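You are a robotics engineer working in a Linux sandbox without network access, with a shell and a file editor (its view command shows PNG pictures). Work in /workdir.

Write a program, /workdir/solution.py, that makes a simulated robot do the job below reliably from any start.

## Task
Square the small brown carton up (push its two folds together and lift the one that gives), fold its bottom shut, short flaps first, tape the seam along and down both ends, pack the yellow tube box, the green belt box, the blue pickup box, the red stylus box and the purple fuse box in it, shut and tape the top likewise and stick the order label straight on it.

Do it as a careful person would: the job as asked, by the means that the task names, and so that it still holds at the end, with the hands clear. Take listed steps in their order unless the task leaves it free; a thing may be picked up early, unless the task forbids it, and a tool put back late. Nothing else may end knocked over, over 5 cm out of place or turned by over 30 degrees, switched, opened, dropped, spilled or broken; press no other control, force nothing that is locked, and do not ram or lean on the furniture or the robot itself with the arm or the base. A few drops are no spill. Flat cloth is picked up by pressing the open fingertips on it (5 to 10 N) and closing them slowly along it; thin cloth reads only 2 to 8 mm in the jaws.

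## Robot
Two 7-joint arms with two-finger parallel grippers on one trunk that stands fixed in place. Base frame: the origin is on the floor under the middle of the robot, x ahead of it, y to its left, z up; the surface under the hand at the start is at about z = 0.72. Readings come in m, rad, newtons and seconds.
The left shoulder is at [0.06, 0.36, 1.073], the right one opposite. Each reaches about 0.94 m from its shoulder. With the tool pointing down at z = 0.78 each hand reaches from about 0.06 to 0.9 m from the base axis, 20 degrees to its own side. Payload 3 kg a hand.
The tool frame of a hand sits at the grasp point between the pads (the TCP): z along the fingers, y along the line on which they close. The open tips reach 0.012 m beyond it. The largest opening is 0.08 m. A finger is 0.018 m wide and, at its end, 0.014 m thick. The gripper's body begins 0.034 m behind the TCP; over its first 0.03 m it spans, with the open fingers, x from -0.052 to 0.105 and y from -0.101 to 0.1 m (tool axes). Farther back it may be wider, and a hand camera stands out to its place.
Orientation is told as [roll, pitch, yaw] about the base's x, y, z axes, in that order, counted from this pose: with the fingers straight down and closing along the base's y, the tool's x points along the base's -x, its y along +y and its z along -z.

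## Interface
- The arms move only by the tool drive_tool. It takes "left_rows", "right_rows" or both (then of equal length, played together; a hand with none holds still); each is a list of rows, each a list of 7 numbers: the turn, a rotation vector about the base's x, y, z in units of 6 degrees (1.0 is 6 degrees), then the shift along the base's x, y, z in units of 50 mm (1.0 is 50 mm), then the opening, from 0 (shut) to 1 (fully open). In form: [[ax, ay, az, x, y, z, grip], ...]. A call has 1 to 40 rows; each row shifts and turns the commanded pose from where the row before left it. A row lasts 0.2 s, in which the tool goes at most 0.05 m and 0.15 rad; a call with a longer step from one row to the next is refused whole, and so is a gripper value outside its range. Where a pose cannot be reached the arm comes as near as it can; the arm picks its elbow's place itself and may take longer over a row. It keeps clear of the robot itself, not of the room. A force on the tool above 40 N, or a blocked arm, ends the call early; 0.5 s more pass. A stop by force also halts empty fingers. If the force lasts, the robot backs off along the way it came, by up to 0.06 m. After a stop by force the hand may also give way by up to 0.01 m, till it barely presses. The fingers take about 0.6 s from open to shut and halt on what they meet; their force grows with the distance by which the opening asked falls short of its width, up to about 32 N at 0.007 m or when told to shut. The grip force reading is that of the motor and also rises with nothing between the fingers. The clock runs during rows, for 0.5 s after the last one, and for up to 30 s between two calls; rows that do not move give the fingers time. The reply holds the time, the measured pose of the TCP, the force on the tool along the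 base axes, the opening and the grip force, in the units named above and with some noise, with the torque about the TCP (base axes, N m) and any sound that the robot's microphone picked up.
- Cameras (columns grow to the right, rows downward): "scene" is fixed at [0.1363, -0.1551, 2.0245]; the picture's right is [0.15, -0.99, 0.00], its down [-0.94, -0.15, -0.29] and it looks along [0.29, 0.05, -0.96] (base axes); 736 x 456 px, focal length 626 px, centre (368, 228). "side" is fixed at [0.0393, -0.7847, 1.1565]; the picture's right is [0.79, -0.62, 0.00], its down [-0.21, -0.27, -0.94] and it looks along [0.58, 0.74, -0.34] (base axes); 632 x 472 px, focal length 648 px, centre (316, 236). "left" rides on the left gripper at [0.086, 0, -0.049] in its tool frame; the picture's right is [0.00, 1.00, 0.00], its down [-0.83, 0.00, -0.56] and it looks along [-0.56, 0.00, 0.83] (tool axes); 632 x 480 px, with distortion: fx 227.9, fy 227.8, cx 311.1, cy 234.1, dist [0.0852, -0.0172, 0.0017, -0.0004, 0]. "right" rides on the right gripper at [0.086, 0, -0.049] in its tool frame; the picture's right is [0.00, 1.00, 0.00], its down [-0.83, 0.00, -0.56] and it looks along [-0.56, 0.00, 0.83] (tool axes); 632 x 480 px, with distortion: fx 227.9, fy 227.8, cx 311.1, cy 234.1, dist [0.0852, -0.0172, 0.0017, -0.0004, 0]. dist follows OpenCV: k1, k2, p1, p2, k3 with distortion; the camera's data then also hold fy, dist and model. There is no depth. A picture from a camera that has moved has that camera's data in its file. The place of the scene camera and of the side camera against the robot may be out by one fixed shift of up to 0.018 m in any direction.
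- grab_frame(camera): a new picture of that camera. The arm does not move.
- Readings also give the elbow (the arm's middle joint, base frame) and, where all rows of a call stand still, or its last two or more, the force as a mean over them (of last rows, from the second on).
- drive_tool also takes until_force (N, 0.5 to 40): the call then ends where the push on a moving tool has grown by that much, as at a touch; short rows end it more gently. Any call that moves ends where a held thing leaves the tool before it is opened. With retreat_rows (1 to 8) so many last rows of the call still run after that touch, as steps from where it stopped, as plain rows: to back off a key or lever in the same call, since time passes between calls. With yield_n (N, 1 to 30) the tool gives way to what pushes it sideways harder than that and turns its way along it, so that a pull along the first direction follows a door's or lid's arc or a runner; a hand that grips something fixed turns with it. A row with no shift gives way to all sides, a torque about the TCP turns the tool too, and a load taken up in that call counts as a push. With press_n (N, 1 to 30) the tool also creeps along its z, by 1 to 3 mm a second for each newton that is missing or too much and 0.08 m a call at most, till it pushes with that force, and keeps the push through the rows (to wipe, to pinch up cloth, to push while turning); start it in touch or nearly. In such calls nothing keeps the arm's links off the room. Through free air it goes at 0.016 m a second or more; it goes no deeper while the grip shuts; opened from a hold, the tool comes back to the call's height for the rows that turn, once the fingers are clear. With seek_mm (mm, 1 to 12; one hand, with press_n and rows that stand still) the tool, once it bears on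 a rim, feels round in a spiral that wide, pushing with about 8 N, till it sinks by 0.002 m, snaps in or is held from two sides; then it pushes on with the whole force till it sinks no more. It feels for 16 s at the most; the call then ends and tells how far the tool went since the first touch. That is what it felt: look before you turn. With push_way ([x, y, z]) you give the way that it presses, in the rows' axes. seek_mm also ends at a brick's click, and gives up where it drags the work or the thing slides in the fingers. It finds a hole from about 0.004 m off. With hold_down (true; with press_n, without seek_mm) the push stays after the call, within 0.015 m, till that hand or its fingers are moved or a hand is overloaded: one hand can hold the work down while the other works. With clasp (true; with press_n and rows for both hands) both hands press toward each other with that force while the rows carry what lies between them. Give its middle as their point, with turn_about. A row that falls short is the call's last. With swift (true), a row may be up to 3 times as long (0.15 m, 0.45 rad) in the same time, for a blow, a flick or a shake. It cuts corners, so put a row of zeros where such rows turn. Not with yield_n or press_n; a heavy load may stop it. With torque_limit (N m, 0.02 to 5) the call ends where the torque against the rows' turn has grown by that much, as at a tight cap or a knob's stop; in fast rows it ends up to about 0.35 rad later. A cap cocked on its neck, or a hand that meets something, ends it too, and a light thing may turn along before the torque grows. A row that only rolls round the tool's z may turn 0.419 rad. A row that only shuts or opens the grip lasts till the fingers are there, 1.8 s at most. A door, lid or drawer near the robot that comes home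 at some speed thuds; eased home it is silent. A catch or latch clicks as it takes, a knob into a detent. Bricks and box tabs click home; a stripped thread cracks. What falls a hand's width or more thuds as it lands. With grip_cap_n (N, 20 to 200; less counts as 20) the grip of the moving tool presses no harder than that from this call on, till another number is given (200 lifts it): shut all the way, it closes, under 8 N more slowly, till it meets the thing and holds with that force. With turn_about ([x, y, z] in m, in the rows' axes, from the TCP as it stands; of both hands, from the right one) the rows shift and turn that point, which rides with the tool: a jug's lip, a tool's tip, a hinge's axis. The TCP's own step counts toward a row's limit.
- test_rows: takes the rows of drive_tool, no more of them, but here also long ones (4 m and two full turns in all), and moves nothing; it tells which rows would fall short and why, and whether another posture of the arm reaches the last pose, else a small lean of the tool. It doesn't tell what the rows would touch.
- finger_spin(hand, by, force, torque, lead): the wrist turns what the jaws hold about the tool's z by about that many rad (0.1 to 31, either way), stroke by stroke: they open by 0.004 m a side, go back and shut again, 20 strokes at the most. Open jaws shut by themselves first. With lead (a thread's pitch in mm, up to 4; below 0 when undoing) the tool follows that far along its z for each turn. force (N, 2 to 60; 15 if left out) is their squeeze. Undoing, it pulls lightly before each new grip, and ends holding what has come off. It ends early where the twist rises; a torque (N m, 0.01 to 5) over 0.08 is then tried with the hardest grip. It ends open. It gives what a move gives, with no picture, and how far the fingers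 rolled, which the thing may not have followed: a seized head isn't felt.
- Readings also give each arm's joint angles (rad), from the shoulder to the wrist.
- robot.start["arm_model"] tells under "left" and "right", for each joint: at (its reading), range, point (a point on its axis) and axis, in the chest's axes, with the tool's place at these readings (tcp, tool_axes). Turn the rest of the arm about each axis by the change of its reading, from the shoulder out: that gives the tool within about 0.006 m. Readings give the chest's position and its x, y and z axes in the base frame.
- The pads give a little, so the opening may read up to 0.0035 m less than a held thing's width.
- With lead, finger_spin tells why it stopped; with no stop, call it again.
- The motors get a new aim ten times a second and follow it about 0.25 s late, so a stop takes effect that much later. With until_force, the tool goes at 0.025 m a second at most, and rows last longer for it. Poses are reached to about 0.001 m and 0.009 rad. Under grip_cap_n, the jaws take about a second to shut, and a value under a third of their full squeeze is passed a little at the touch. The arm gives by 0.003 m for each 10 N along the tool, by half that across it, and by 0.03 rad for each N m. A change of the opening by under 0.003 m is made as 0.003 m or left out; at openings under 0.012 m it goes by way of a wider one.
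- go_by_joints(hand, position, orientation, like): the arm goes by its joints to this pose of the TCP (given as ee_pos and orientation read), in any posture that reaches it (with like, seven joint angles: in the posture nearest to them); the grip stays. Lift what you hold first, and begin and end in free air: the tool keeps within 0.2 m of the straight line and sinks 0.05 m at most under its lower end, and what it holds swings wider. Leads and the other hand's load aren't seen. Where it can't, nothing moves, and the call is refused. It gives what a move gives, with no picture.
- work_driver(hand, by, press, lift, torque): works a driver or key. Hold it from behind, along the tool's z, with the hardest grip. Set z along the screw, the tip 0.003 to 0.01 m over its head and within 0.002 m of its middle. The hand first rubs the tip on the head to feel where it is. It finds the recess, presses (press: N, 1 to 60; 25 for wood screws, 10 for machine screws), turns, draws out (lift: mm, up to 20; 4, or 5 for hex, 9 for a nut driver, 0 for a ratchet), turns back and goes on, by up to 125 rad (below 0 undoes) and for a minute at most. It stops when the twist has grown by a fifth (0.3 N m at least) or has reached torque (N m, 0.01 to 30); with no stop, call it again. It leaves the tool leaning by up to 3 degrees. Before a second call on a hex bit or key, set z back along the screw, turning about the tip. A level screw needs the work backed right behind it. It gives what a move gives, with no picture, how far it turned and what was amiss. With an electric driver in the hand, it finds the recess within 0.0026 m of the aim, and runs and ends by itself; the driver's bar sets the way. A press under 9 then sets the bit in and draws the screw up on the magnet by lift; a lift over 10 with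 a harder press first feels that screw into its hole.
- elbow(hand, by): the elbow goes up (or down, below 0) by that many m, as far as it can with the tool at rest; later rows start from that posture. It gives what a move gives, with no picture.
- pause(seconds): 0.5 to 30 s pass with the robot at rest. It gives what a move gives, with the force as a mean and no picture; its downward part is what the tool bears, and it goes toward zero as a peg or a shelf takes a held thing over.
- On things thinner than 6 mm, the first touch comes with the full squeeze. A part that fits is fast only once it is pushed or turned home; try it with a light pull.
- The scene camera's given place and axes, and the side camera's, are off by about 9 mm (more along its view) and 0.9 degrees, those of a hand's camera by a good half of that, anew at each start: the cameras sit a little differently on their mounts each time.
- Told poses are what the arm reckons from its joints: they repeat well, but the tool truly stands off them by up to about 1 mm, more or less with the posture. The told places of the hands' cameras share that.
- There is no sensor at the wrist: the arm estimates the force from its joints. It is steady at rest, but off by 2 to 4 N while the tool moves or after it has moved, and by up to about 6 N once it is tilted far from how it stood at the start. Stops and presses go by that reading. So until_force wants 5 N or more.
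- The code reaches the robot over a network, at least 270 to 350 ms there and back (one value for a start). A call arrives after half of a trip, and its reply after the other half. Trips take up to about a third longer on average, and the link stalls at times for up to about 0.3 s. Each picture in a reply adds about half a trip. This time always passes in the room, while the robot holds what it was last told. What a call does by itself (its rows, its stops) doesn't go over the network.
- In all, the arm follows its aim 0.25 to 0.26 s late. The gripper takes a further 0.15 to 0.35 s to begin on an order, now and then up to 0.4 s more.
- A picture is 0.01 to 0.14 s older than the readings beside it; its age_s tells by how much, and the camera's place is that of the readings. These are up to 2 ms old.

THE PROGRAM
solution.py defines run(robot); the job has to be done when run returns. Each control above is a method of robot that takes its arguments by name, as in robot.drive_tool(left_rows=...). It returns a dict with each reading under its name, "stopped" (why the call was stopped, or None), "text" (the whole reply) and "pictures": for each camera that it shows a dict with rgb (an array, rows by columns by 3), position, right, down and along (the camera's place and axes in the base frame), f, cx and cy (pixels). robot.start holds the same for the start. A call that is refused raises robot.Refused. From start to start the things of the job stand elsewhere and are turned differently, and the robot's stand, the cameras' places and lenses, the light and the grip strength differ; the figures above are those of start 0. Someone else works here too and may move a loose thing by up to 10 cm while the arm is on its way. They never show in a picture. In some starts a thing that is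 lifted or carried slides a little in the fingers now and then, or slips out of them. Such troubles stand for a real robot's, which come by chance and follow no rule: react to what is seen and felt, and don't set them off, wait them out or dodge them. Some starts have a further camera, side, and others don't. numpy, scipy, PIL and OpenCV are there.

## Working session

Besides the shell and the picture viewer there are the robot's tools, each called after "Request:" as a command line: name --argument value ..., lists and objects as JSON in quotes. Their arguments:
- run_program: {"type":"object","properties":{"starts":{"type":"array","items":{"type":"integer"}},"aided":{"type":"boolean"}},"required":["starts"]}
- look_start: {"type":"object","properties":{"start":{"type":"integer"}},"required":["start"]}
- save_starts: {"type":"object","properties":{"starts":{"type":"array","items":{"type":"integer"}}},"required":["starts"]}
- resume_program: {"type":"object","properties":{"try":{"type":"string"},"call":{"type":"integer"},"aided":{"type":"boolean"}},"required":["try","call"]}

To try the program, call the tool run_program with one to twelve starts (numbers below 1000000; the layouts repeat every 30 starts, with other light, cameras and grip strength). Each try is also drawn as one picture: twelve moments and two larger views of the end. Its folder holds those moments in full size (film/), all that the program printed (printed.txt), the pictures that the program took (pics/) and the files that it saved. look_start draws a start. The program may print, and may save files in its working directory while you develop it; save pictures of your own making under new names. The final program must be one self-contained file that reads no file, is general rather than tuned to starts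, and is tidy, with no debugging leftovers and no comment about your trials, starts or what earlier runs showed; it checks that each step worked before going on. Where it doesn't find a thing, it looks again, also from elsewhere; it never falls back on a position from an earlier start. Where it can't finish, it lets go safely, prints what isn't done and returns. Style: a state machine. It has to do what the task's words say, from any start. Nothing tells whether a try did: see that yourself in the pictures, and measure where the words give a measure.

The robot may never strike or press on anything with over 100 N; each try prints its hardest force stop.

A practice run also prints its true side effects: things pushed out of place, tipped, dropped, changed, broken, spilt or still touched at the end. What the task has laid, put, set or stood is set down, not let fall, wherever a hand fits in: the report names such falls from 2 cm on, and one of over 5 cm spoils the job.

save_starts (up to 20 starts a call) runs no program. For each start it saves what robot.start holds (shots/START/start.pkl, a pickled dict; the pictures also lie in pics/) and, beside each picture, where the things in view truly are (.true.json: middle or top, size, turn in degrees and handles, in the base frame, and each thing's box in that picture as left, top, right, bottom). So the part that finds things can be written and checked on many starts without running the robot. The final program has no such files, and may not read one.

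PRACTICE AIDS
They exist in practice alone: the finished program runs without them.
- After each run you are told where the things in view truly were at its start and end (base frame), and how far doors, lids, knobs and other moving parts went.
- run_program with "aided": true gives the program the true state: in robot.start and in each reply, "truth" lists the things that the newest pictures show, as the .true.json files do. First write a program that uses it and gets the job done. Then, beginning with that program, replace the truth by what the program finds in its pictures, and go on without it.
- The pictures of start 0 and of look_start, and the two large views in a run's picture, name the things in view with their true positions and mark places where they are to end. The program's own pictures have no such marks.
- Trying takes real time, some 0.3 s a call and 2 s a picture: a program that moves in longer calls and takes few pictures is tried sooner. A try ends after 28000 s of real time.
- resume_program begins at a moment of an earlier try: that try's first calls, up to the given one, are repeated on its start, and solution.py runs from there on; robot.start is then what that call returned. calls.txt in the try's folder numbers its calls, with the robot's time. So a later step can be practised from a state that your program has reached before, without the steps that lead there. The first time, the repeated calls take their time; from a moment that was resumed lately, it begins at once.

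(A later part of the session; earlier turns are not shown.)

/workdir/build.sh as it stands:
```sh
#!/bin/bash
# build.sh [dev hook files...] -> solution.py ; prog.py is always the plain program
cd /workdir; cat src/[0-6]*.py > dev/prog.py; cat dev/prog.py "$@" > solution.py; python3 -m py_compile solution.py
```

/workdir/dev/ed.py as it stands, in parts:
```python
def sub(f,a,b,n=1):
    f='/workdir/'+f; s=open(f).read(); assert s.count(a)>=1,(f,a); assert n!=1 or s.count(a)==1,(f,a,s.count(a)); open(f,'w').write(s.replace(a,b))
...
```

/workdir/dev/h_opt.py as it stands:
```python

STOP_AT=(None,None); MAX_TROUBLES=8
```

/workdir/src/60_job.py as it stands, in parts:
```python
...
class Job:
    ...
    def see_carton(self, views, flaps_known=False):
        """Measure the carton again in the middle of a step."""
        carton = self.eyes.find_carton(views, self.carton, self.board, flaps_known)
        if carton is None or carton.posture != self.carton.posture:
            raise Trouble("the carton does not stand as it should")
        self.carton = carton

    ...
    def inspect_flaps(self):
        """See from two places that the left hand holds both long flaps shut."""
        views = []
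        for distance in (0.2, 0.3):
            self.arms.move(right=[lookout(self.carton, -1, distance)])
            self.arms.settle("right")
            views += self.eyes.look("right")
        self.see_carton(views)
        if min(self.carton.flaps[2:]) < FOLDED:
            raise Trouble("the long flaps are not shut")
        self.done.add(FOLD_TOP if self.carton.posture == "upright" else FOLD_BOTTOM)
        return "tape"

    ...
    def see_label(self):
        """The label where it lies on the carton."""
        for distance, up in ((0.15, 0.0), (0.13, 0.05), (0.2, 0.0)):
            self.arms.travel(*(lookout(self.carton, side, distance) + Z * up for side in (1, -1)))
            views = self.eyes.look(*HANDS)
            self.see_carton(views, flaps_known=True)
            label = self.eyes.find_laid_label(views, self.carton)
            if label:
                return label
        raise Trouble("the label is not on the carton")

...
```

View /workdir/runs/091_start2017/film.png

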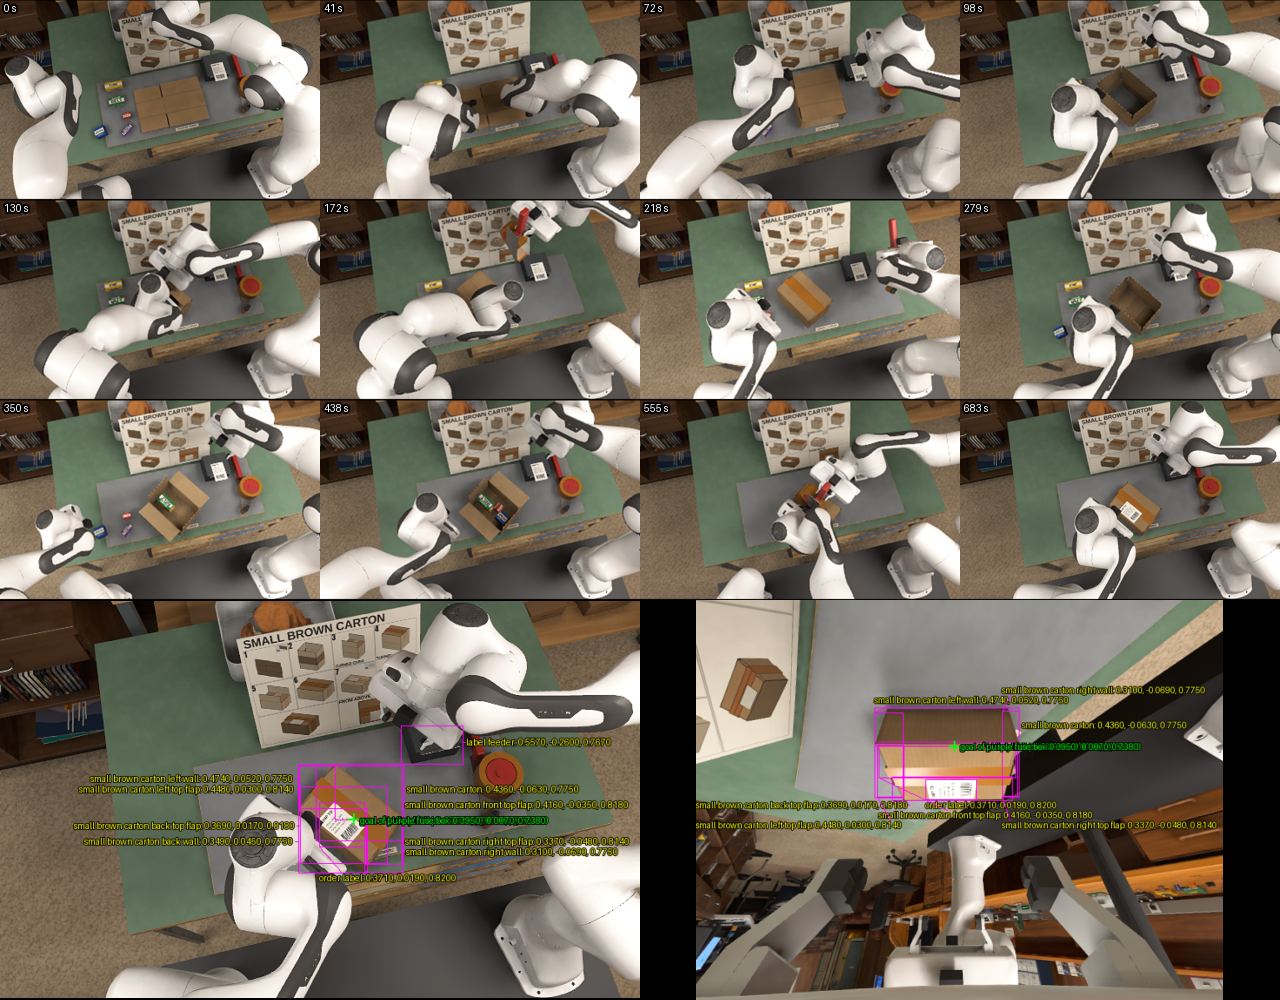

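```bash
cd /workdir; sed -i 's/^            self.see_carton(views)\n            label/XX/' src/60_job.py; python3 - <<'E'
exec(open('dev/ed.py').read())
sub(J,"""            self.see_carton(views)
            label = self.eyes.find_laid_label""","""            self.see_carton(views, flaps_known=True)
            label = self.eyes.find_laid_label""")
E
python3 dev/resume.py 090_start2013 29; ./build.sh dev/h_log.py dev/h_cmp.py dev/h_opt.py dev/h_resume.py
```

```text
/workdir/runs/090_start2013 raise_flaps n 187 t 511.6
186 511.6 s drive_tool
```

Request:
resume_program --try "090_start2013" --call 186 --aided true

```text
start 2013: the program ran to its end; ended at 956 s after 168 calls; force stops 0; side effects: none; picture: runs/092_start2013/film.png
truly, at the start (base frame, m): small brown carton middle [0.435, 0.068, 0.732], turned -90.0 degrees; yellow tube box middle [0.585, 0.255, 0.747], turned -90.0 degrees; small brown carton inside top [0.398, 0.067, 0.801], turned -90.0 degrees; green belt box middle [0.505, 0.255, 0.741], turned -90.0 degrees; blue pickup box middle [0.366, 0.329, 0.747], turned 95.0 degrees; red stylus box middle [0.651, 0.192, 0.733], turned 96.0 degrees; purple fuse box middle [0.34, 0.255, 0.741], turned -90.0 degrees; order label middle [0.523, -0.258, 0.805], turned -90.0 degrees; small brown carton back wall middle [0.435, -0.067, 0.74], turned to 178.0 degrees (shut 90.0, open 0.0); small brown carton back bottom flap middle [0.357, -0.067, 0.74], turned to 0.0 degrees (shut 90.0, open 0.0); small brown carton right wall middle [0.435, -0.1, 0.734], turned to 2.0 degrees (shut 90.0, open 0.0); small brown carton right bottom flap middle [0.361, -0.1, 0.734], turned to -0.0 degrees (shut 90.0, open 0.0); small brown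 carton back top flap middle [0.513, -0.067, 0.74], turned to 0.0 degrees (shut 90.0, open 0.0); packing job board middle [0.46, -0.05, 0.725], turned -90.0 degrees; small brown carton right top flap middle [0.509, -0.1, 0.734], turned to -0.0 degrees (shut 90.0, open 0.0); small brown carton front bottom flap middle [0.357, 0.068, 0.732], turned to 0.0 degrees (shut 90.0, open 0.0)
truly, at the end (base frame, m): small brown carton middle [0.448, -0.064, 0.776], turned -146.0 degrees; yellow tube box middle [0.446, 0.028, 0.755], turned 34.0 degrees; small brown carton inside top [0.409, -0.007, 0.738], turned -146.0 degrees; green belt box middle [0.444, 0.028, 0.783], turned -146.0 degrees; blue pickup box middle [0.359, -0.035, 0.755], turned 32.0 degrees; red stylus box middle [0.401, -0.027, 0.747], turned -54.0 degrees; purple fuse box middle [0.355, -0.035, 0.783], turned -148.0 degrees; order label middle [0.387, 0.022, 0.82], turned -56.0 degrees; small brown carton back top flap middle [0.385, 0.02, 0.818], turned to 90.3 degrees (shut 90.0, open 0.0); small brown carton front top flap middle [0.428, -0.035, 0.819], turned to 90.3 degrees (shut 90.0, open 0.0); small brown carton back wall middle [0.366, 0.048, 0.775], turned to 92.4 degrees (shut 90.0, open 0.0); small brown carton right top flap middle [0.35, -0.044, 0.815], turned to 90.0 degrees (shut 90.0, open 0.0); small brown carton left top flap middle [0.464, 0.029, 0.815], turned to 90.0 degrees (shut 90.0, open 0.0); label feeder middle [0.561, -0.258, 0.767], turned -90.0 degrees; small brown carton left wall middle [0.491, 0.049, 0.775], turned to 87.6 degrees (shut 90.0, open 0.0); small brown carton right wall middle [0.322, -0.065, 0.775], turned to 87.6 degrees (shut 90.0, open 0.0)
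truly, parts that move: small brown carton back wall turns from 90 (shut) to 0 (open) degrees: 178 at the start, 62.5 to 178 on the way, 92.4 at the end; small brown carton back bottom flap turns from 90 (shut) to 0 (open) degrees: 0 at the start, -1.5 to 90.4 on the way, 89.5 at the end; small brown carton right wall turns from 90 (shut) to 0 (open) degrees: 2 at the start, 2 to 117.5 on the way, 87.6 at the end; small brown carton right bottom flap turns from 90 (shut) to 0 (open) degrees: -0 at the start, -0 to 91 on the way, 89.6 at the end; small brown carton back top flap turns from 90 (shut) to 0 (open) degrees: 0 at the start, -119.6 to 90.4 on the way, 90.3 at the end; small brown carton right top flap turns from 90 (shut) to 0 (open) degrees: -0 at the start, -0.3 to 90.8 on the way, 90 at the end; small brown carton front bottom flap turns from 90 (shut) to 0 (open) degrees: 0 at the start, 0 to 90.4 on the way, 89.2 at the end; small brown carton left wall turns from 90 (shut) to 0 (open) degrees: 2 at the start, 2 to 117.5 on the way, 87.6 at the end
The carton is packed, taped and labelled.
```

```bash
cd /workdir; grep -E "^\[|TROUBLE|reach" runs/092_start2013/log.txt | cut -c1-170; ./build.sh dev/h_log.py dev/h_cmp.py dev/h_opt.py; cp -r src src_092
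```

```text
[0] raise_flaps t=512 upright 0.402 -0.008 y123.9 s-2 [  0   0 -88 -80]
[1] assess t=554 upright 0.402 -0.008 y123.9 s-2 [0 0 0 0]
[2] clear t=558 upright 0.404 -0.006 y123.0 s-4 [0 0 3 2]
[3] assess t=598 upright 0.404 -0.006 y123.0 s-4 [0 0 3 2]
[4] spread t=605 upright 0.405 -0.006 y123.0 s-4 [1 0 3 2]
[5] assess t=618 upright 0.405 -0.006 y123.0 s-4 [  1   0 -85 -85]
[6] pack t=621 upright 0.404 -0.007 y123.3 s-2 [  0  -1 -87 -81]
[7] pack t=649 upright 0.404 -0.006 y123.4 s-2 [  1   0 -82 -82]
[8] pack t=674 upright 0.404 -0.007 y121.9 s-4 [  1  -1 -82 -80]
[9] pack t=701 upright 0.405 -0.007 y122.1 s-4 [  1   0 -81 -82]
[10] assess t=726 upright 0.404 -0.007 y121.9 s-4 [  1  -1 -82 -80]
[11] fold_short t=732 upright 0.406 -0.007 y123.4 s-2 [  0   0 -87 -80]
[12] assess t=751 upright 0.406 -0.007 y123.4 s-2 [ 62  62 -87 -80]
[13] fold_long t=754 upright 0.405 -0.006 y123.1 s-3 [ 58  58 -86 -81]
[14] inspect_flaps t=782 upright 0.405 -0.006 y123.1 s-3 [90 90 90 90]
[15] tape t=785 upright 0.406 -0.005 y123.6 s-2 [90 90 83 91]
[16] inspect_tape t=862 upright 0.406 -0.005 y123.6 s-2 [90 90 83 91]
[17] stow_gun t=875 upright 0.408 -0.008 y123.9 s-2 [85 85 92 92]
[18] label t=879 upright 0.408 -0.008 y123.9 s-2 [85 85 92 92]
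[19] press_label t=923 upright 0.408 -0.008 y123.9 s-2 [85 85 92 92]
[20] inspect_label t=951 upright 0.408 -0.008 y123.5 s-4 [81 83 90 89]
```

Request:
run_program --starts '[2019,2020,2021,2022,2023,2024,2025,2026,2027,2028]' --aided true

```text
start 2019: the program ran to its end; ended at 683 s after 250 calls; force stops 0; side effects: none; picture: runs/093_start2019/film.png
truly, at the start (base frame, m): small brown carton middle [0.535, -0.082, 0.732], turned -90.0 degrees; yellow tube box middle [0.685, 0.105, 0.747], turned -90.0 degrees; small brown carton inside top [0.498, -0.083, 0.801], turned -90.0 degrees; green belt box middle [0.767, 0.079, 0.736], turned 135.0 degrees; blue pickup box middle [0.504, 0.203, 0.744], turned -12.0 degrees; red stylus box middle [0.691, -0.089, 0.743], turned -75.0 degrees; purple fuse box middle [0.44, 0.105, 0.741], turned -90.0 degrees; order label middle [0.623, -0.408, 0.805], turned -90.0 degrees; label feeder middle [0.661, -0.408, 0.767], turned -90.0 degrees; small brown carton right wall middle [0.535, -0.25, 0.734], turned to 2.0 degrees (shut 90.0, open 0.0); small brown carton right top flap middle [0.609, -0.25, 0.734], turned to -0.0 degrees (shut 90.0, open 0.0); small brown carton back wall middle [0.535, -0.217, 0.74], turned to 178.0 degrees (shut 90.0, open 0.0); small brown carton back top flap middle [0.613, -0.217, 0.74], turned to 0.0 degrees (shut 90.0, open 0.0); small brown carton right bottom flap middle [0.461, -0.25, 0.734], turned to -0.0 degrees (shut 90.0, open 0.0); small brown carton back bottom flap middle [0.457, -0.217, 0.74], turned to 0.0 degrees (shut 90.0, open 0.0); packing job board middle [0.56, -0.2, 0.725], turned -90.0 degrees
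truly, at the end (base frame, m): small brown carton middle [0.535, -0.185, 0.775], turned -160.0 degrees; yellow tube box middle [0.553, -0.098, 0.754], turned 19.0 degrees; small brown carton inside top [0.512, -0.12, 0.738], turned -160.0 degrees; green belt box middle [0.553, -0.098, 0.782], turned -160.0 degrees; blue pickup box middle [0.453, -0.136, 0.754], turned -71.0 degrees; red stylus box middle [0.501, -0.136, 0.746], turned -71.0 degrees; purple fuse box middle [0.454, -0.137, 0.782], turned -161.0 degrees; order label middle [0.497, -0.088, 0.82], turned -70.0 degrees; small brown carton front top flap middle [0.523, -0.153, 0.818], turned to 90.3 degrees (shut 90.0, open 0.0); small brown carton back top flap middle [0.494, -0.089, 0.818], turned to 90.3 degrees (shut 90.0, open 0.0); small brown carton back wall middle [0.482, -0.057, 0.775], turned to 92.9 degrees (shut 90.0, open 0.0); small brown carton left top flap middle [0.573, -0.1, 0.814], turned to 90.0 degrees (shut 90.0, open 0.0); small brown carton right top flap middle [0.445, -0.142, 0.814], turned to 90.0 degrees (shut 90.0, open 0.0); packing job board middle [0.56, -0.2, 0.725], turned -90.0 degrees; small brown carton left wall middle [0.604, -0.087, 0.775], turned to 87.1 degrees (shut 90.0, open 0.0); small brown carton right wall middle [0.413, -0.155, 0.775], turned to 87.1 degrees (shut 90.0, open 0.0)
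truly, parts that move: small brown carton right wall turns from 90 (shut) to 0 (open) degrees: 2 at the start, 2 to 116.1 on the way, 87.1 at the end; small brown carton right top flap turns from 90 (shut) to 0 (open) degrees: -0 at the start, -0 to 90 on the way, 90 at the end; small brown carton back wall turns from 90 (shut) to 0 (open) degrees: 178 at the start, 63.9 to 178 on the way, 92.9 at the end; small brown carton back top flap turns from 90 (shut) to 0 (open) degrees: 0 at the start, -100.4 to 90.4 on the way, 90.3 at the end; small brown carton right bottom flap turns from 90 (shut) to 0 (open) degrees: -0 at the start, -0 to 90.2 on the way, 89.7 at the end; small brown carton back bottom flap turns from 90 (shut) to 0 (open) degrees: 0 at the start, -1.5 to 90.3 on the way, 90 at the end; small brown carton left bottom flap turns from 90 (shut) to 0 (open) degrees: 0 at the start, 0 to 90 on the way, 89.7 at the end; small brown carton left wall turns from 90 (shut) to 0 (open) degrees: 2 at the start, 2 to 116.1 on the way, 87.1 at the end
The carton is packed, taped and labelled.

start 2020: the program ran to its end; ended at 811 s after 308 calls; force stops 0; side effects: none; picture: runs/093_start2020/film.png
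truly, at the start (base frame, m): small brown carton middle [0.577, -0.035, 0.732], turned -91.0 degrees; yellow tube box middle [0.729, 0.151, 0.747], turned -91.0 degrees; small brown carton inside top [0.54, -0.034, 0.801], turned -91.0 degrees; green belt box middle [0.649, 0.152, 0.741], turned -91.0 degrees; blue pickup box middle [0.659, 0.252, 0.743], turned -4.0 degrees; red stylus box middle [0.719, 0.0, 0.743], turned -103.0 degrees; purple fuse box middle [0.519, 0.133, 0.741], turned -72.0 degrees; order label middle [0.661, -0.361, 0.805], turned -91.0 degrees; small brown carton back top flap middle [0.653, -0.171, 0.74], turned to 0.0 degrees (shut 90.0, open 0.0); small brown carton back wall middle [0.576, -0.17, 0.74], turned to 178.0 degrees (shut 90.0, open 0.0); label feeder middle [0.699, -0.362, 0.767], turned -91.0 degrees; packing job board middle [0.601, -0.153, 0.725], turned -91.0 degrees; small brown carton right bottom flap middle [0.502, -0.201, 0.734], turned to -0.0 degrees (shut 90.0, open 0.0); small brown carton back bottom flap middle [0.498, -0.169, 0.74], turned to 0.0 degrees (shut 90.0, open 0.0); carton leaflet middle [0.883, -0.15, 0.853], turned -90.0 degrees; small brown carton front top flap middle [0.655, -0.036, 0.732], turned to 0.0 degrees (shut 90.0, open 0.0)
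truly, at the end (base frame, m): small brown carton middle [0.567, -0.144, 0.775], turned -168.0 degrees; yellow tube box middle [0.602, -0.06, 0.754], turned 13.0 degrees; small brown carton inside top [0.552, -0.077, 0.738], turned -168.0 degrees; green belt box middle [0.6, -0.059, 0.782], turned 13.0 degrees; blue pickup box middle [0.491, -0.087, 0.754], turned -78.0 degrees; red stylus box middle [0.549, -0.09, 0.746], turned 106.0 degrees; purple fuse box middle [0.492, -0.085, 0.782], turned -169.0 degrees; order label middle [0.541, -0.043, 0.82], turned -78.0 degrees; small brown carton back top flap middle [0.539, -0.044, 0.818], turned to 90.3 degrees (shut 90.0, open 0.0); small brown carton front top flap middle [0.56, -0.111, 0.818], turned to 90.3 degrees (shut 90.0, open 0.0); small brown carton back wall middle [0.532, -0.01, 0.775], turned to 92.8 degrees (shut 90.0, open 0.0); small brown carton right top flap middle [0.483, -0.09, 0.814], turned to 89.9 degrees (shut 90.0, open 0.0); small brown carton left top flap middle [0.616, -0.065, 0.814], turned to 89.9 degrees (shut 90.0, open 0.0); small brown carton right wall middle [0.45, -0.099, 0.775], turned to 87.2 degrees (shut 90.0, open 0.0); small brown carton left wall middle [0.649, -0.056, 0.775], turned to 87.2 degrees (shut 90.0, open 0.0); packing job board middle [0.601, -0.153, 0.725], turned -91.0 degrees
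truly, parts that move: small brown carton back top flap turns from 90 (shut) to 0 (open) degrees: 0 at the start, -100.6 to 90.3 on the way, 90.3 at the end; small brown carton back wall turns from 90 (shut) to 0 (open) degrees: 178 at the start, 61.7 to 178 on the way, 92.8 at the end; small brown carton right bottom flap turns from 90 (shut) to 0 (open) degrees: -0 at the start, -0 to 90.9 on the way, 89.7 at the end; small brown carton back bottom flap turns from 90 (shut) to 0 (open) degrees: 0 at the start, -1.5 to 90.3 on the way, 90 at the end; small brown carton front top flap turns from 90 (shut) to 0 (open) degrees: 0 at the start, -100.2 to 90.3 on the way, 90.3 at the end; small brown carton left bottom flap turns from 90 (shut) to 0 (open) degrees: 0 at the start, 0 to 90.6 on the way, 89.7 at the end; small brown carton front bottom flap turns from 90 (shut) to 0 (open) degrees: 0 at the start, 0 to 90.4 on the way, 90 at the end; small brown carton left wall turns from 90 (shut) to 0 (open) degrees: 2 at the start, 2 to 118.3 on the way, 87.2 at the end
The tape is not complete; laying another strip.
The carton is packed, taped and labelled.

start 2021: the program ran to its end; ended at 699 s after 266 calls; force stops 0; side effects: none; picture: runs/093_start2021/film.png
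truly, at the start (base frame, m): small brown carton middle [0.485, 0.018, 0.732], turned -90.0 degrees; yellow tube box middle [0.717, 0.206, 0.742], turned 170.0 degrees; small brown carton inside top [0.448, 0.017, 0.801], turned -90.0 degrees; green belt box middle [0.555, 0.205, 0.741], turned -90.0 degrees; blue pickup box middle [0.501, 0.305, 0.743], turned -91.0 degrees; red stylus box middle [0.47, 0.17, 0.743], turned -90.0 degrees; purple fuse box middle [0.382, 0.168, 0.741], turned 24.0 degrees; order label middle [0.573, -0.308, 0.805], turned -90.0 degrees; label feeder middle [0.611, -0.308, 0.767], turned -90.0 degrees; carton leaflet middle [0.783, -0.1, 0.853], turned -90.0 degrees; small brown carton back top flap middle [0.563, -0.117, 0.74], turned to 0.0 degrees (shut 90.0, open 0.0); small brown carton back wall middle [0.485, -0.117, 0.74], turned to 178.0 degrees (shut 90.0, open 0.0); packing job board middle [0.51, -0.1, 0.725], turned -90.0 degrees; small brown carton left wall middle [0.485, 0.05, 0.738], turned to 2.0 degrees (shut 90.0, open 0.0); small brown carton left bottom flap middle [0.411, 0.05, 0.738], turned to 0.0 degrees (shut 90.0, open 0.0); small brown carton left top flap middle [0.559, 0.05, 0.738], turned to 0.0 degrees (shut 90.0, open 0.0)
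truly, at the end (base frame, m): small brown carton middle [0.493, -0.081, 0.775], turned -151.0 degrees; yellow tube box middle [0.498, 0.008, 0.754], turned -151.0 degrees; small brown carton inside top [0.459, -0.02, 0.738], turned -151.0 degrees; green belt box middle [0.495, 0.008, 0.782], turned 28.0 degrees; blue pickup box middle [0.405, -0.044, 0.754], turned -152.0 degrees; red stylus box middle [0.453, -0.039, 0.746], turned 118.0 degrees; purple fuse box middle [0.408, -0.044, 0.782], turned -153.0 degrees; order label middle [0.438, 0.01, 0.82], turned -61.0 degrees; small brown carton front top flap middle [0.476, -0.051, 0.818], turned to 90.3 degrees (shut 90.0, open 0.0); small brown carton back top flap middle [0.437, 0.008, 0.818], turned to 90.3 degrees (shut 90.0, open 0.0); small brown carton back wall middle [0.421, 0.038, 0.775], turned to 92.6 degrees (shut 90.0, open 0.0); small brown carton left top flap middle [0.516, 0.01, 0.814], turned to 90.0 degrees (shut 90.0, open 0.0); small brown carton right top flap middle [0.397, -0.053, 0.814], turned to 90.0 degrees (shut 90.0, open 0.0); packing job board middle [0.51, -0.1, 0.725], turned -90.0 degrees; small brown carton left wall middle [0.546, 0.028, 0.775], turned to 87.4 degrees (shut 90.0, open 0.0); small brown carton right wall middle [0.367, -0.07, 0.775], turned to 87.4 degrees (shut 90.0, open 0.0)
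truly, parts that move: small brown carton back top flap turns from 90 (shut) to 0 (open) degrees: 0 at the start, -101.2 to 90.3 on the way, 90.3 at the end; small brown carton back wall turns from 90 (shut) to 0 (open) degrees: 178 at the start, 55.6 to 178 on the way, 92.6 at the end; small brown carton left wall turns from 90 (shut) to 0 (open) degrees: 2 at the start, 2 to 124.4 on the way, 87.4 at the end; small brown carton left bottom flap turns from 90 (shut) to 0 (open) degrees: 0 at the start, 0 to 90.2 on the way, 89.7 at the end; small brown carton left top flap turns from 90 (shut) to 0 (open) degrees: 0 at the start, 0 to 91.1 on the way, 90 at the end; small brown carton front bottom flap turns from 90 (shut) to 0 (open) degrees: 0 at the start, 0 to 90.4 on the way, 90.1 at the end; small brown carton right bottom flap turns from 90 (shut) to 0 (open) degrees: -0 at the start, -0 to 90.1 on the way, 89.7 at the end; small brown carton front top flap turns from 90 (shut) to 0 (open) degrees: 0 at the start, -100.2 to 90.4 on the way, 90.3 at the end
The carton is packed, taped and labelled.

start 2022: the program ran to its end; ended at 661 s after 316 calls; force stops 0; side effects: none; picture: runs/093_start2022/film.png
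truly, at the start (base frame, m): small brown carton middle [0.578, 0.109, 0.732], turned -91.0 degrees; yellow tube box middle [0.73, 0.295, 0.747], turned -91.0 degrees; small brown carton inside top [0.541, 0.109, 0.801], turned -91.0 degrees; green belt box middle [0.65, 0.296, 0.741], turned -91.0 degrees; blue pickup box middle [0.566, 0.342, 0.747], turned -91.0 degrees; red stylus box middle [0.727, 0.093, 0.743], turned -122.0 degrees; purple fuse box middle [0.485, 0.297, 0.741], turned -91.0 degrees; order label middle [0.662, -0.218, 0.805], turned -91.0 degrees; small brown carton right bottom flap middle [0.502, -0.058, 0.734], turned to -0.0 degrees (shut 90.0, open 0.0); small brown carton back bottom flap middle [0.499, -0.025, 0.74], turned to 0.0 degrees (shut 90.0, open 0.0); small brown carton back wall middle [0.576, -0.026, 0.74], turned to 178.0 degrees (shut 90.0, open 0.0); packing job board middle [0.602, -0.009, 0.725], turned -91.0 degrees; small brown carton back top flap middle [0.654, -0.027, 0.74], turned to 0.0 degrees (shut 90.0, open 0.0); label feeder middle [0.7, -0.218, 0.767], turned -91.0 degrees; red tape gun middle [0.599, -0.344, 0.759], turned 179.0 degrees; small brown carton front bottom flap middle [0.5, 0.11, 0.732], turned to 0.0 degrees (shut 90.0, open 0.0)
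truly, at the end (base frame, m): small brown carton middle [0.565, -0.056, 0.775], turned -169.0 degrees; yellow tube box middle [0.595, 0.027, 0.754], turned 10.0 degrees; small brown carton inside top [0.552, 0.012, 0.738], turned -169.0 degrees; green belt box middle [0.595, 0.027, 0.782], turned 10.0 degrees; blue pickup box middle [0.492, 0.005, 0.754], turned -171.0 degrees; red stylus box middle [0.723, 0.449, 0.733], turned -180.0 degrees; purple fuse box middle [0.485, 0.298, 0.741], turned -91.0 degrees; order label middle [0.662, -0.218, 0.805], turned -91.0 degrees; small brown carton front top flap middle [0.571, -0.089, 0.822], turned to -83.3 degrees (shut 90.0, open 0.0); label feeder middle [0.7, -0.218, 0.767], turned -91.0 degrees; red tape gun middle [0.598, -0.343, 0.759], turned 179.0 degrees; small brown carton right top flap middle [0.449, -0.007, 0.849], turned to 0.1 degrees (shut 90.0, open 0.0); small brown carton left top flap middle [0.649, 0.031, 0.849], turned to 0.0 degrees (shut 90.0, open 0.0); small brown carton front bottom flap middle [0.559, -0.022, 0.732], turned to 90.2 degrees (shut 90.0, open 0.0); small brown carton right wall middle [0.449, -0.007, 0.775], turned to 87.1 degrees (shut 90.0, open 0.0); small brown carton left wall middle [0.649, 0.031, 0.775], turned to 87.1 degrees (shut 90.0, open 0.0)
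truly, parts that move: small brown carton right bottom flap turns from 90 (shut) to 0 (open) degrees: -0 at the start, -0 to 90.5 on the way, 89.9 at the end; small brown carton back bottom flap turns from 90 (shut) to 0 (open) degrees: 0 at the start, -1.5 to 90.3 on the way, 90.2 at the end; small brown carton back wall turns from 90 (shut) to 0 (open) degrees: 178 at the start, 55.1 to 178 on the way, 92.9 at the end; small brown carton back top flap turns from 90 (shut) to 0 (open) degrees: 0 at the start, -118.3 to 2.6 on the way, -82.7 at the end; small brown carton front bottom flap turns from 90 (shut) to 0 (open) degrees: 0 at the start, 0 to 90.4 on the way, 90.2 at the end; small brown carton left bottom flap turns from 90 (shut) to 0 (open) degrees: 0 at the start, 0 to 90 on the way, 89.9 at the end; small brown carton left wall turns from 90 (shut) to 0 (open) degrees: 2 at the start, 2 to 124.9 on the way, 87.1 at the end; small brown carton left top flap turns from 90 (shut) to 0 (open) degrees: 0 at the start, 0 to 0 on the way, 0 at the end
In 'pack': the green belt box is not between the fingers
In 'pack': the red stylus box is not where it was seen
In 'pack': the red stylus box is not where it was seen
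In 'pack': the red stylus box is not where it was seen
In 'pack': the red stylus box is not where it was seen
In 'pack': the red stylus box is not where it was seen
In 'pack': the red stylus box is not where it was seen
In 'pack': the red stylus box is not where it was seen
stop at pack the red stylus box is not where it was seen

start 2023: the program ran to its end; ended at 676 s after 261 calls; force stops 0; side effects: none; picture: runs/093_start2023/film.png
truly, at the start (base frame, m): small brown carton middle [0.585, 0.018, 0.732], turned -90.0 degrees; yellow tube box middle [0.735, 0.205, 0.747], turned -90.0 degrees; small brown carton inside top [0.548, 0.017, 0.801], turned -90.0 degrees; green belt box middle [0.655, 0.205, 0.741], turned -90.0 degrees; blue pickup box middle [0.433, 0.165, 0.745], turned 136.0 degrees; red stylus box middle [0.815, 0.149, 0.733], turned -68.0 degrees; purple fuse box middle [0.512, 0.171, 0.741], turned -99.0 degrees; order label middle [0.673, -0.308, 0.805], turned -90.0 degrees; small brown carton right bottom flap middle [0.511, -0.15, 0.734], turned to -0.0 degrees (shut 90.0, open 0.0); small brown carton back bottom flap middle [0.507, -0.117, 0.74], turned to 0.0 degrees (shut 90.0, open 0.0); small brown carton right wall middle [0.585, -0.15, 0.734], turned to 2.0 degrees (shut 90.0, open 0.0); small brown carton back wall middle [0.585, -0.117, 0.74], turned to 178.0 degrees (shut 90.0, open 0.0); packing job board middle [0.61, -0.1, 0.725], turned -90.0 degrees; small brown carton right top flap middle [0.659, -0.15, 0.734], turned to -0.0 degrees (shut 90.0, open 0.0); small brown carton back top flap middle [0.663, -0.117, 0.74], turned to 0.0 degrees (shut 90.0, open 0.0); small brown carton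 left bottom flap middle [0.511, 0.05, 0.738], turned to 0.0 degrees (shut 90.0, open 0.0)
truly, at the end (base frame, m): small brown carton middle [0.568, -0.089, 0.775], turned -169.0 degrees; yellow tube box middle [0.597, -0.006, 0.754], turned 10.0 degrees; small brown carton inside top [0.555, -0.021, 0.738], turned -169.0 degrees; green belt box middle [0.596, -0.006, 0.782], turned 11.0 degrees; blue pickup box middle [0.494, -0.031, 0.754], turned 10.0 degrees; red stylus box middle [0.541, -0.037, 0.746], turned 100.0 degrees; purple fuse box middle [0.496, -0.028, 0.782], turned -170.0 degrees; order label middle [0.544, 0.013, 0.82], turned -79.0 degrees; small brown carton back top flap middle [0.542, 0.012, 0.818], turned to 90.3 degrees (shut 90.0, open 0.0); small brown carton front top flap middle [0.561, -0.055, 0.818], turned to 90.3 degrees (shut 90.0, open 0.0); small brown carton back wall middle [0.535, 0.046, 0.775], turned to 92.8 degrees (shut 90.0, open 0.0); small brown carton right top flap middle [0.485, -0.033, 0.814], turned to 90.0 degrees (shut 90.0, open 0.0); small brown carton left top flap middle [0.618, -0.01, 0.814], turned to 90.0 degrees (shut 90.0, open 0.0); packing job board middle [0.61, -0.1, 0.725], turned -90.0 degrees; small brown carton left wall middle [0.651, -0.002, 0.775], turned to 87.2 degrees (shut 90.0, open 0.0); small brown carton right wall middle [0.451, -0.04, 0.775], turned to 87.2 degrees (shut 90.0, open 0.0)
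truly, parts that move: small brown carton right bottom flap turns from 90 (shut) to 0 (open) degrees: -0 at the start, -0 to 91.3 on the way, 89.7 at the end; small brown carton back bottom flap turns from 90 (shut) to 0 (open) degrees: 0 at the start, -1.5 to 90.3 on the way, 90 at the end; small brown carton right wall turns from 90 (shut) to 0 (open) degrees: 2 at the start, 2 to 124.6 on the way, 87.2 at the end; small brown carton back wall turns from 90 (shut) to 0 (open) degrees: 178 at the start, 55.4 to 178 on the way, 92.8 at the end; small brown carton right top flap turns from 90 (shut) to 0 (open) degrees: -0 at the start, -0 to 90.8 on the way, 90 at the end; small brown carton back top flap turns from 90 (shut) to 0 (open) degrees: 0 at the start, -101.6 to 90.3 on the way, 90.3 at the end; small brown carton left bottom flap turns from 90 (shut) to 0 (open) degrees: 0 at the start, 0 to 91 on the way, 89.7 at the end; small brown carton front bottom flap turns from 90 (shut) to 0 (open) degrees: 0 at the start, 0 to 90.4 on the way, 90.1 at the end
The carton is packed, taped and labelled.

start 2024: the program ran to its end; ended at 667 s after 255 calls; force stops 0; side effects: none; picture: runs/093_start2024/film.png
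truly, at the start (base frame, m): small brown carton middle [0.485, -0.032, 0.732], turned -90.0 degrees; yellow tube box middle [0.718, 0.145, 0.737], turned -92.0 degrees; small brown carton inside top [0.448, -0.033, 0.801], turned -90.0 degrees; green belt box middle [0.555, 0.155, 0.741], turned -90.0 degrees; blue pickup box middle [0.47, 0.2, 0.747], turned -90.0 degrees; red stylus box middle [0.386, 0.094, 0.743], turned -18.0 degrees; purple fuse box middle [0.39, 0.155, 0.741], turned -90.0 degrees; order label middle [0.573, -0.358, 0.805], turned -90.0 degrees; label feeder middle [0.611, -0.358, 0.767], turned -90.0 degrees; small brown carton right top flap middle [0.559, -0.2, 0.734], turned to -0.0 degrees (shut 90.0, open 0.0); small brown carton back top flap middle [0.563, -0.167, 0.74], turned to 0.0 degrees (shut 90.0, open 0.0); small brown carton right wall middle [0.485, -0.2, 0.734], turned to 2.0 degrees (shut 90.0, open 0.0); small brown carton back wall middle [0.485, -0.167, 0.74], turned to 178.0 degrees (shut 90.0, open 0.0); packing job board middle [0.51, -0.15, 0.725], turned -90.0 degrees; small brown carton right bottom flap middle [0.411, -0.2, 0.734], turned to -0.0 degrees (shut 90.0, open 0.0); small brown carton back bottom flap middle [0.407, -0.167, 0.74], turned to 0.0 degrees (shut 90.0, open 0.0)
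truly, at the end (base frame, m): small brown carton middle [0.486, -0.135, 0.775], turned -150.0 degrees; yellow tube box middle [0.488, -0.047, 0.754], turned 30.0 degrees; small brown carton inside top [0.451, -0.075, 0.738], turned -150.0 degrees; green belt box middle [0.492, -0.044, 0.782], turned 30.0 degrees; blue pickup box middle [0.4, -0.101, 0.754], turned -151.0 degrees; red stylus box middle [0.439, -0.094, 0.748], turned -61.0 degrees; purple fuse box middle [0.401, -0.099, 0.782], turned -151.0 degrees; order label middle [0.43, -0.045, 0.82], turned -60.0 degrees; small brown carton back top flap middle [0.428, -0.048, 0.818], turned to 90.3 degrees (shut 90.0, open 0.0); small brown carton front top flap middle [0.469, -0.105, 0.818], turned to 90.3 degrees (shut 90.0, open 0.0); small brown carton back wall middle [0.411, -0.018, 0.775], turned to 92.8 degrees (shut 90.0, open 0.0); small brown carton right top flap middle [0.39, -0.109, 0.814], turned to 90.0 degrees (shut 90.0, open 0.0); small brown carton left top flap middle [0.508, -0.044, 0.814], turned to 90.0 degrees (shut 90.0, open 0.0); packing job board middle [0.51, -0.15, 0.725], turned -90.0 degrees; small brown carton left wall middle [0.537, -0.025, 0.775], turned to 87.2 degrees (shut 90.0, open 0.0); small brown carton right wall middle [0.361, -0.127, 0.775], turned to 87.2 degrees (shut 90.0, open 0.0)
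truly, parts that move: small brown carton right top flap turns from 90 (shut) to 0 (open) degrees: -0 at the start, -0 to 90.6 on the way, 90 at the end; small brown carton back top flap turns from 90 (shut) to 0 (open) degrees: 0 at the start, -101.2 to 90.3 on the way, 90.3 at the end; small brown carton right wall turns from 90 (shut) to 0 (open) degrees: 2 at the start, 2 to 125.4 on the way, 87.2 at the end; small brown carton back wall turns from 90 (shut) to 0 (open) degrees: 178 at the start, 54.6 to 178 on the way, 92.8 at the end; small brown carton right bottom flap turns from 90 (shut) to 0 (open) degrees: -0 at the start, -0 to 90.9 on the way, 89.7 at the end; small brown carton back bottom flap turns from 90 (shut) to 0 (open) degrees: 0 at the start, -1.5 to 90.3 on the way, 90 at the end; small brown carton left bottom flap turns from 90 (shut) to 0 (open) degrees: 0 at the start, 0 to 90.6 on the way, 89.7 at the end; small brown carton left wall turns from 90 (shut) to 0 (open) degrees: 2 at the start, 2 to 125.4 on the way, 87.2 at the end
The carton is packed, taped and labelled.

start 2025: the program ran to its end; ended at 673 s after 253 calls; force stops 0; side effects: none; picture: runs/093_start2025/film.png
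truly, at the start (base frame, m): small brown carton middle [0.532, 0.12, 0.732], turned -90.0 degrees; yellow tube box middle [0.681, 0.308, 0.747], turned -90.0 degrees; small brown carton inside top [0.495, 0.12, 0.801], turned -90.0 degrees; green belt box middle [0.601, 0.308, 0.741], turned -90.0 degrees; blue pickup box middle [0.424, 0.383, 0.747], turned 166.0 degrees; red stylus box middle [0.516, 0.272, 0.743], turned -90.0 degrees; purple fuse box middle [0.437, 0.265, 0.741], turned 22.0 degrees; order label middle [0.621, -0.205, 0.805], turned -90.0 degrees; label feeder middle [0.659, -0.205, 0.767], turned -90.0 degrees; small brown carton right top flap middle [0.606, -0.047, 0.734], turned to -0.0 degrees (shut 90.0, open 0.0); small brown carton right wall middle [0.533, -0.048, 0.734], turned to 2.0 degrees (shut 90.0, open 0.0); small brown carton back top flap middle [0.61, -0.015, 0.74], turned to 0.0 degrees (shut 90.0, open 0.0); small brown carton back wall middle [0.533, -0.015, 0.74], turned to 178.0 degrees (shut 90.0, open 0.0); packing job board middle [0.557, 0.002, 0.725], turned -90.0 degrees; small brown carton right bottom flap middle [0.459, -0.048, 0.734], turned to -0.0 degrees (shut 90.0, open 0.0); small brown carton back bottom flap middle [0.455, -0.015, 0.74], turned to 0.0 degrees (shut 90.0, open 0.0)
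truly, at the end (base frame, m): small brown carton middle [0.533, -0.044, 0.775], turned -161.0 degrees; yellow tube box middle [0.549, 0.041, 0.754], turned 20.0 degrees; small brown carton inside top [0.511, 0.021, 0.738], turned -161.0 degrees; green belt box middle [0.55, 0.042, 0.782], turned 18.0 degrees; blue pickup box middle [0.45, 0.005, 0.754], turned 19.0 degrees; red stylus box middle [0.499, 0.003, 0.746], turned 108.0 degrees; purple fuse box middle [0.45, 0.006, 0.782], turned 18.0 degrees; order label middle [0.494, 0.055, 0.82], turned -71.0 degrees; small brown carton back top flap middle [0.493, 0.052, 0.818], turned to 90.3 degrees (shut 90.0, open 0.0); small brown carton front top flap middle [0.522, -0.012, 0.818], turned to 90.3 degrees (shut 90.0, open 0.0); small brown carton back wall middle [0.482, 0.085, 0.775], turned to 92.9 degrees (shut 90.0, open 0.0); small brown carton right top flap middle [0.443, 0.0, 0.814], turned to 90.0 degrees (shut 90.0, open 0.0); small brown carton left top flap middle [0.572, 0.041, 0.814], turned to 90.0 degrees (shut 90.0, open 0.0); label feeder middle [0.66, -0.205, 0.767], turned -90.0 degrees; small brown carton left wall middle [0.604, 0.053, 0.775], turned to 87.1 degrees (shut 90.0, open 0.0); small brown carton right wall middle [0.411, -0.013, 0.775], turned to 87.1 degrees (shut 90.0, open 0.0)
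truly, parts that move: small brown carton right top flap turns from 90 (shut) to 0 (open) degrees: -0 at the start, -0 to 90.8 on the way, 90 at the end; small brown carton right wall turns from 90 (shut) to 0 (open) degrees: 2 at the start, 2 to 123.9 on the way, 87.1 at the end; small brown carton back top flap turns from 90 (shut) to 0 (open) degrees: 0 at the start, -101 to 90.3 on the way, 90.3 at the end; small brown carton back wall turns from 90 (shut) to 0 (open) degrees: 178 at the start, 56.1 to 178 on the way, 92.9 at the end; small brown carton right bottom flap turns from 90 (shut) to 0 (open) degrees: -0 at the start, -0 to 90.5 on the way, 89.7 at the end; small brown carton back bottom flap turns from 90 (shut) to 0 (open) degrees: 0 at the start, -1.5 to 90.3 on the way, 90 at the end; small brown carton left bottom flap turns from 90 (shut) to 0 (open) degrees: 0 at the start, 0 to 90.6 on the way, 89.7 at the end; small brown carton front bottom flap turns from 90 (shut) to 0 (open) degrees: 0 at the start, 0 to 90.4 on the way, 90 at the end
The carton is packed, taped and labelled.

start 2026: the program ran to its end; ended at 587 s after 235 calls; force stops 0; side effects: none; picture: runs/093_start2026/film.png
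truly, at the start (base frame, m): small brown carton middle [0.585, 0.118, 0.732], turned -90.0 degrees; yellow tube box middle [0.735, 0.305, 0.747], turned -90.0 degrees; small brown carton inside top [0.548, 0.117, 0.801], turned -90.0 degrees; green belt box middle [0.813, 0.267, 0.736], turned -33.0 degrees; blue pickup box middle [0.455, 0.404, 0.743], turned 2.0 degrees; red stylus box middle [0.57, 0.27, 0.743], turned -90.0 degrees; purple fuse box middle [0.518, 0.29, 0.741], turned 93.0 degrees; order label middle [0.673, -0.208, 0.805], turned -90.0 degrees; small brown carton back top flap middle [0.663, -0.017, 0.74], turned to 0.0 degrees (shut 90.0, open 0.0); small brown carton back wall middle [0.585, -0.017, 0.74], turned to 178.0 degrees (shut 90.0, open 0.0); packing job board middle [0.61, 0.0, 0.725], turned -90.0 degrees; carton leaflet middle [0.883, 0.0, 0.853], turned -90.0 degrees; label feeder middle [0.711, -0.208, 0.767], turned -90.0 degrees; small brown carton back bottom flap middle [0.507, -0.017, 0.74], turned to 0.0 degrees (shut 90.0, open 0.0); small brown carton right bottom flap middle [0.511, -0.05, 0.734], turned to -0.0 degrees (shut 90.0, open 0.0); small brown carton front top flap middle [0.663, 0.118, 0.732], turned to 0.0 degrees (shut 90.0, open 0.0)
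truly, at the end (base frame, m): small brown carton middle [0.557, -0.046, 0.841], turned 10.0 degrees; yellow tube box middle [0.735, 0.305, 0.747], turned -90.0 degrees; small brown carton inside top [0.546, 0.022, 0.879], turned 10.0 degrees; green belt box middle [0.635, 0.337, 0.741], turned -90.0 degrees; blue pickup box middle [0.455, 0.405, 0.743], turned 1.0 degrees; red stylus box middle [0.57, 0.27, 0.743], turned -90.0 degrees; purple fuse box middle [0.518, 0.29, 0.741], turned 93.0 degrees; order label middle [0.673, -0.208, 0.805], turned -90.0 degrees; small brown carton back bottom flap middle [0.546, 0.057, 0.884], turned to 90.3 degrees (shut 90.0, open 0.0); small brown carton front bottom flap middle [0.552, -0.013, 0.884], turned to 90.3 degrees (shut 90.0, open 0.0); small brown carton back wall middle [0.541, 0.091, 0.841], turned to 92.9 degrees (shut 90.0, open 0.0); small brown carton right bottom flap middle [0.615, 0.035, 0.881], turned to 90.0 degrees (shut 90.0, open 0.0); small brown carton left bottom flap middle [0.483, 0.009, 0.881], turned to 90.0 degrees (shut 90.0, open 0.0); small brown carton left wall middle [0.449, 0.005, 0.841], turned to 87.1 degrees (shut 90.0, open 0.0); small brown carton right wall middle [0.649, 0.04, 0.841], turned to 87.1 degrees (shut 90.0, open 0.0); small brown carton back top flap middle [0.541, 0.091, 0.764], turned to 0.2 degrees (shut 90.0, open 0.0)
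truly, parts that move: small brown carton back top flap turns from 90 (shut) to 0 (open) degrees: 0 at the start, -0.7 to 1.9 on the way, 0.2 at the end; small brown carton back wall turns from 90 (shut) to 0 (open) degrees: 178 at the start, 62.9 to 178 on the way, 92.9 at the end; small brown carton back bottom flap turns from 90 (shut) to 0 (open) degrees: 0 at the start, -1.5 to 90.3 on the way, 90.3 at the end; small brown carton right bottom flap turns from 90 (shut) to 0 (open) degrees: -0 at the start, -0 to 90.5 on the way, 90 at the end; small brown carton front top flap turns from 90 (shut) to 0 (open) degrees: 0 at the start, 0 to 3.2 on the way, 2 at the end; small brown carton left bottom flap turns from 90 (shut) to 0 (open) degrees: 0 at the start, 0 to 90.8 on the way, 90 at the end; small brown carton front bottom flap turns from 90 (shut) to 0 (open) degrees: 0 at the start, 0 to 90.4 on the way, 90.3 at the end; small brown carton left wall turns from 90 (shut) to 0 (open) degrees: 2 at the start, 2 to 117.1 on the way, 87.1 at the end
In 'inspect_flaps': the long flaps are not shut
In 'inspect_flaps': the long flaps are not shut
In 'inspect_flaps': the long flaps are not shut
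In 'inspect_flaps': the long flaps are not shut
In 'inspect_flaps': the long flaps are not shut
In 'inspect_flaps': the long flaps are not shut
In 'inspect_flaps': the long flaps are not shut
In 'inspect_flaps': the long flaps are not shut
Giving up: 'pin' did not succeed.
Not done: tape its bottom; pack the boxes; fold its top shut; tape its top; put the tape gun back; stick the label on.

start 2027: the program ran to its end; ended at 664 s after 251 calls; force stops 0; side effects: none; picture: runs/093_start2027/film.png
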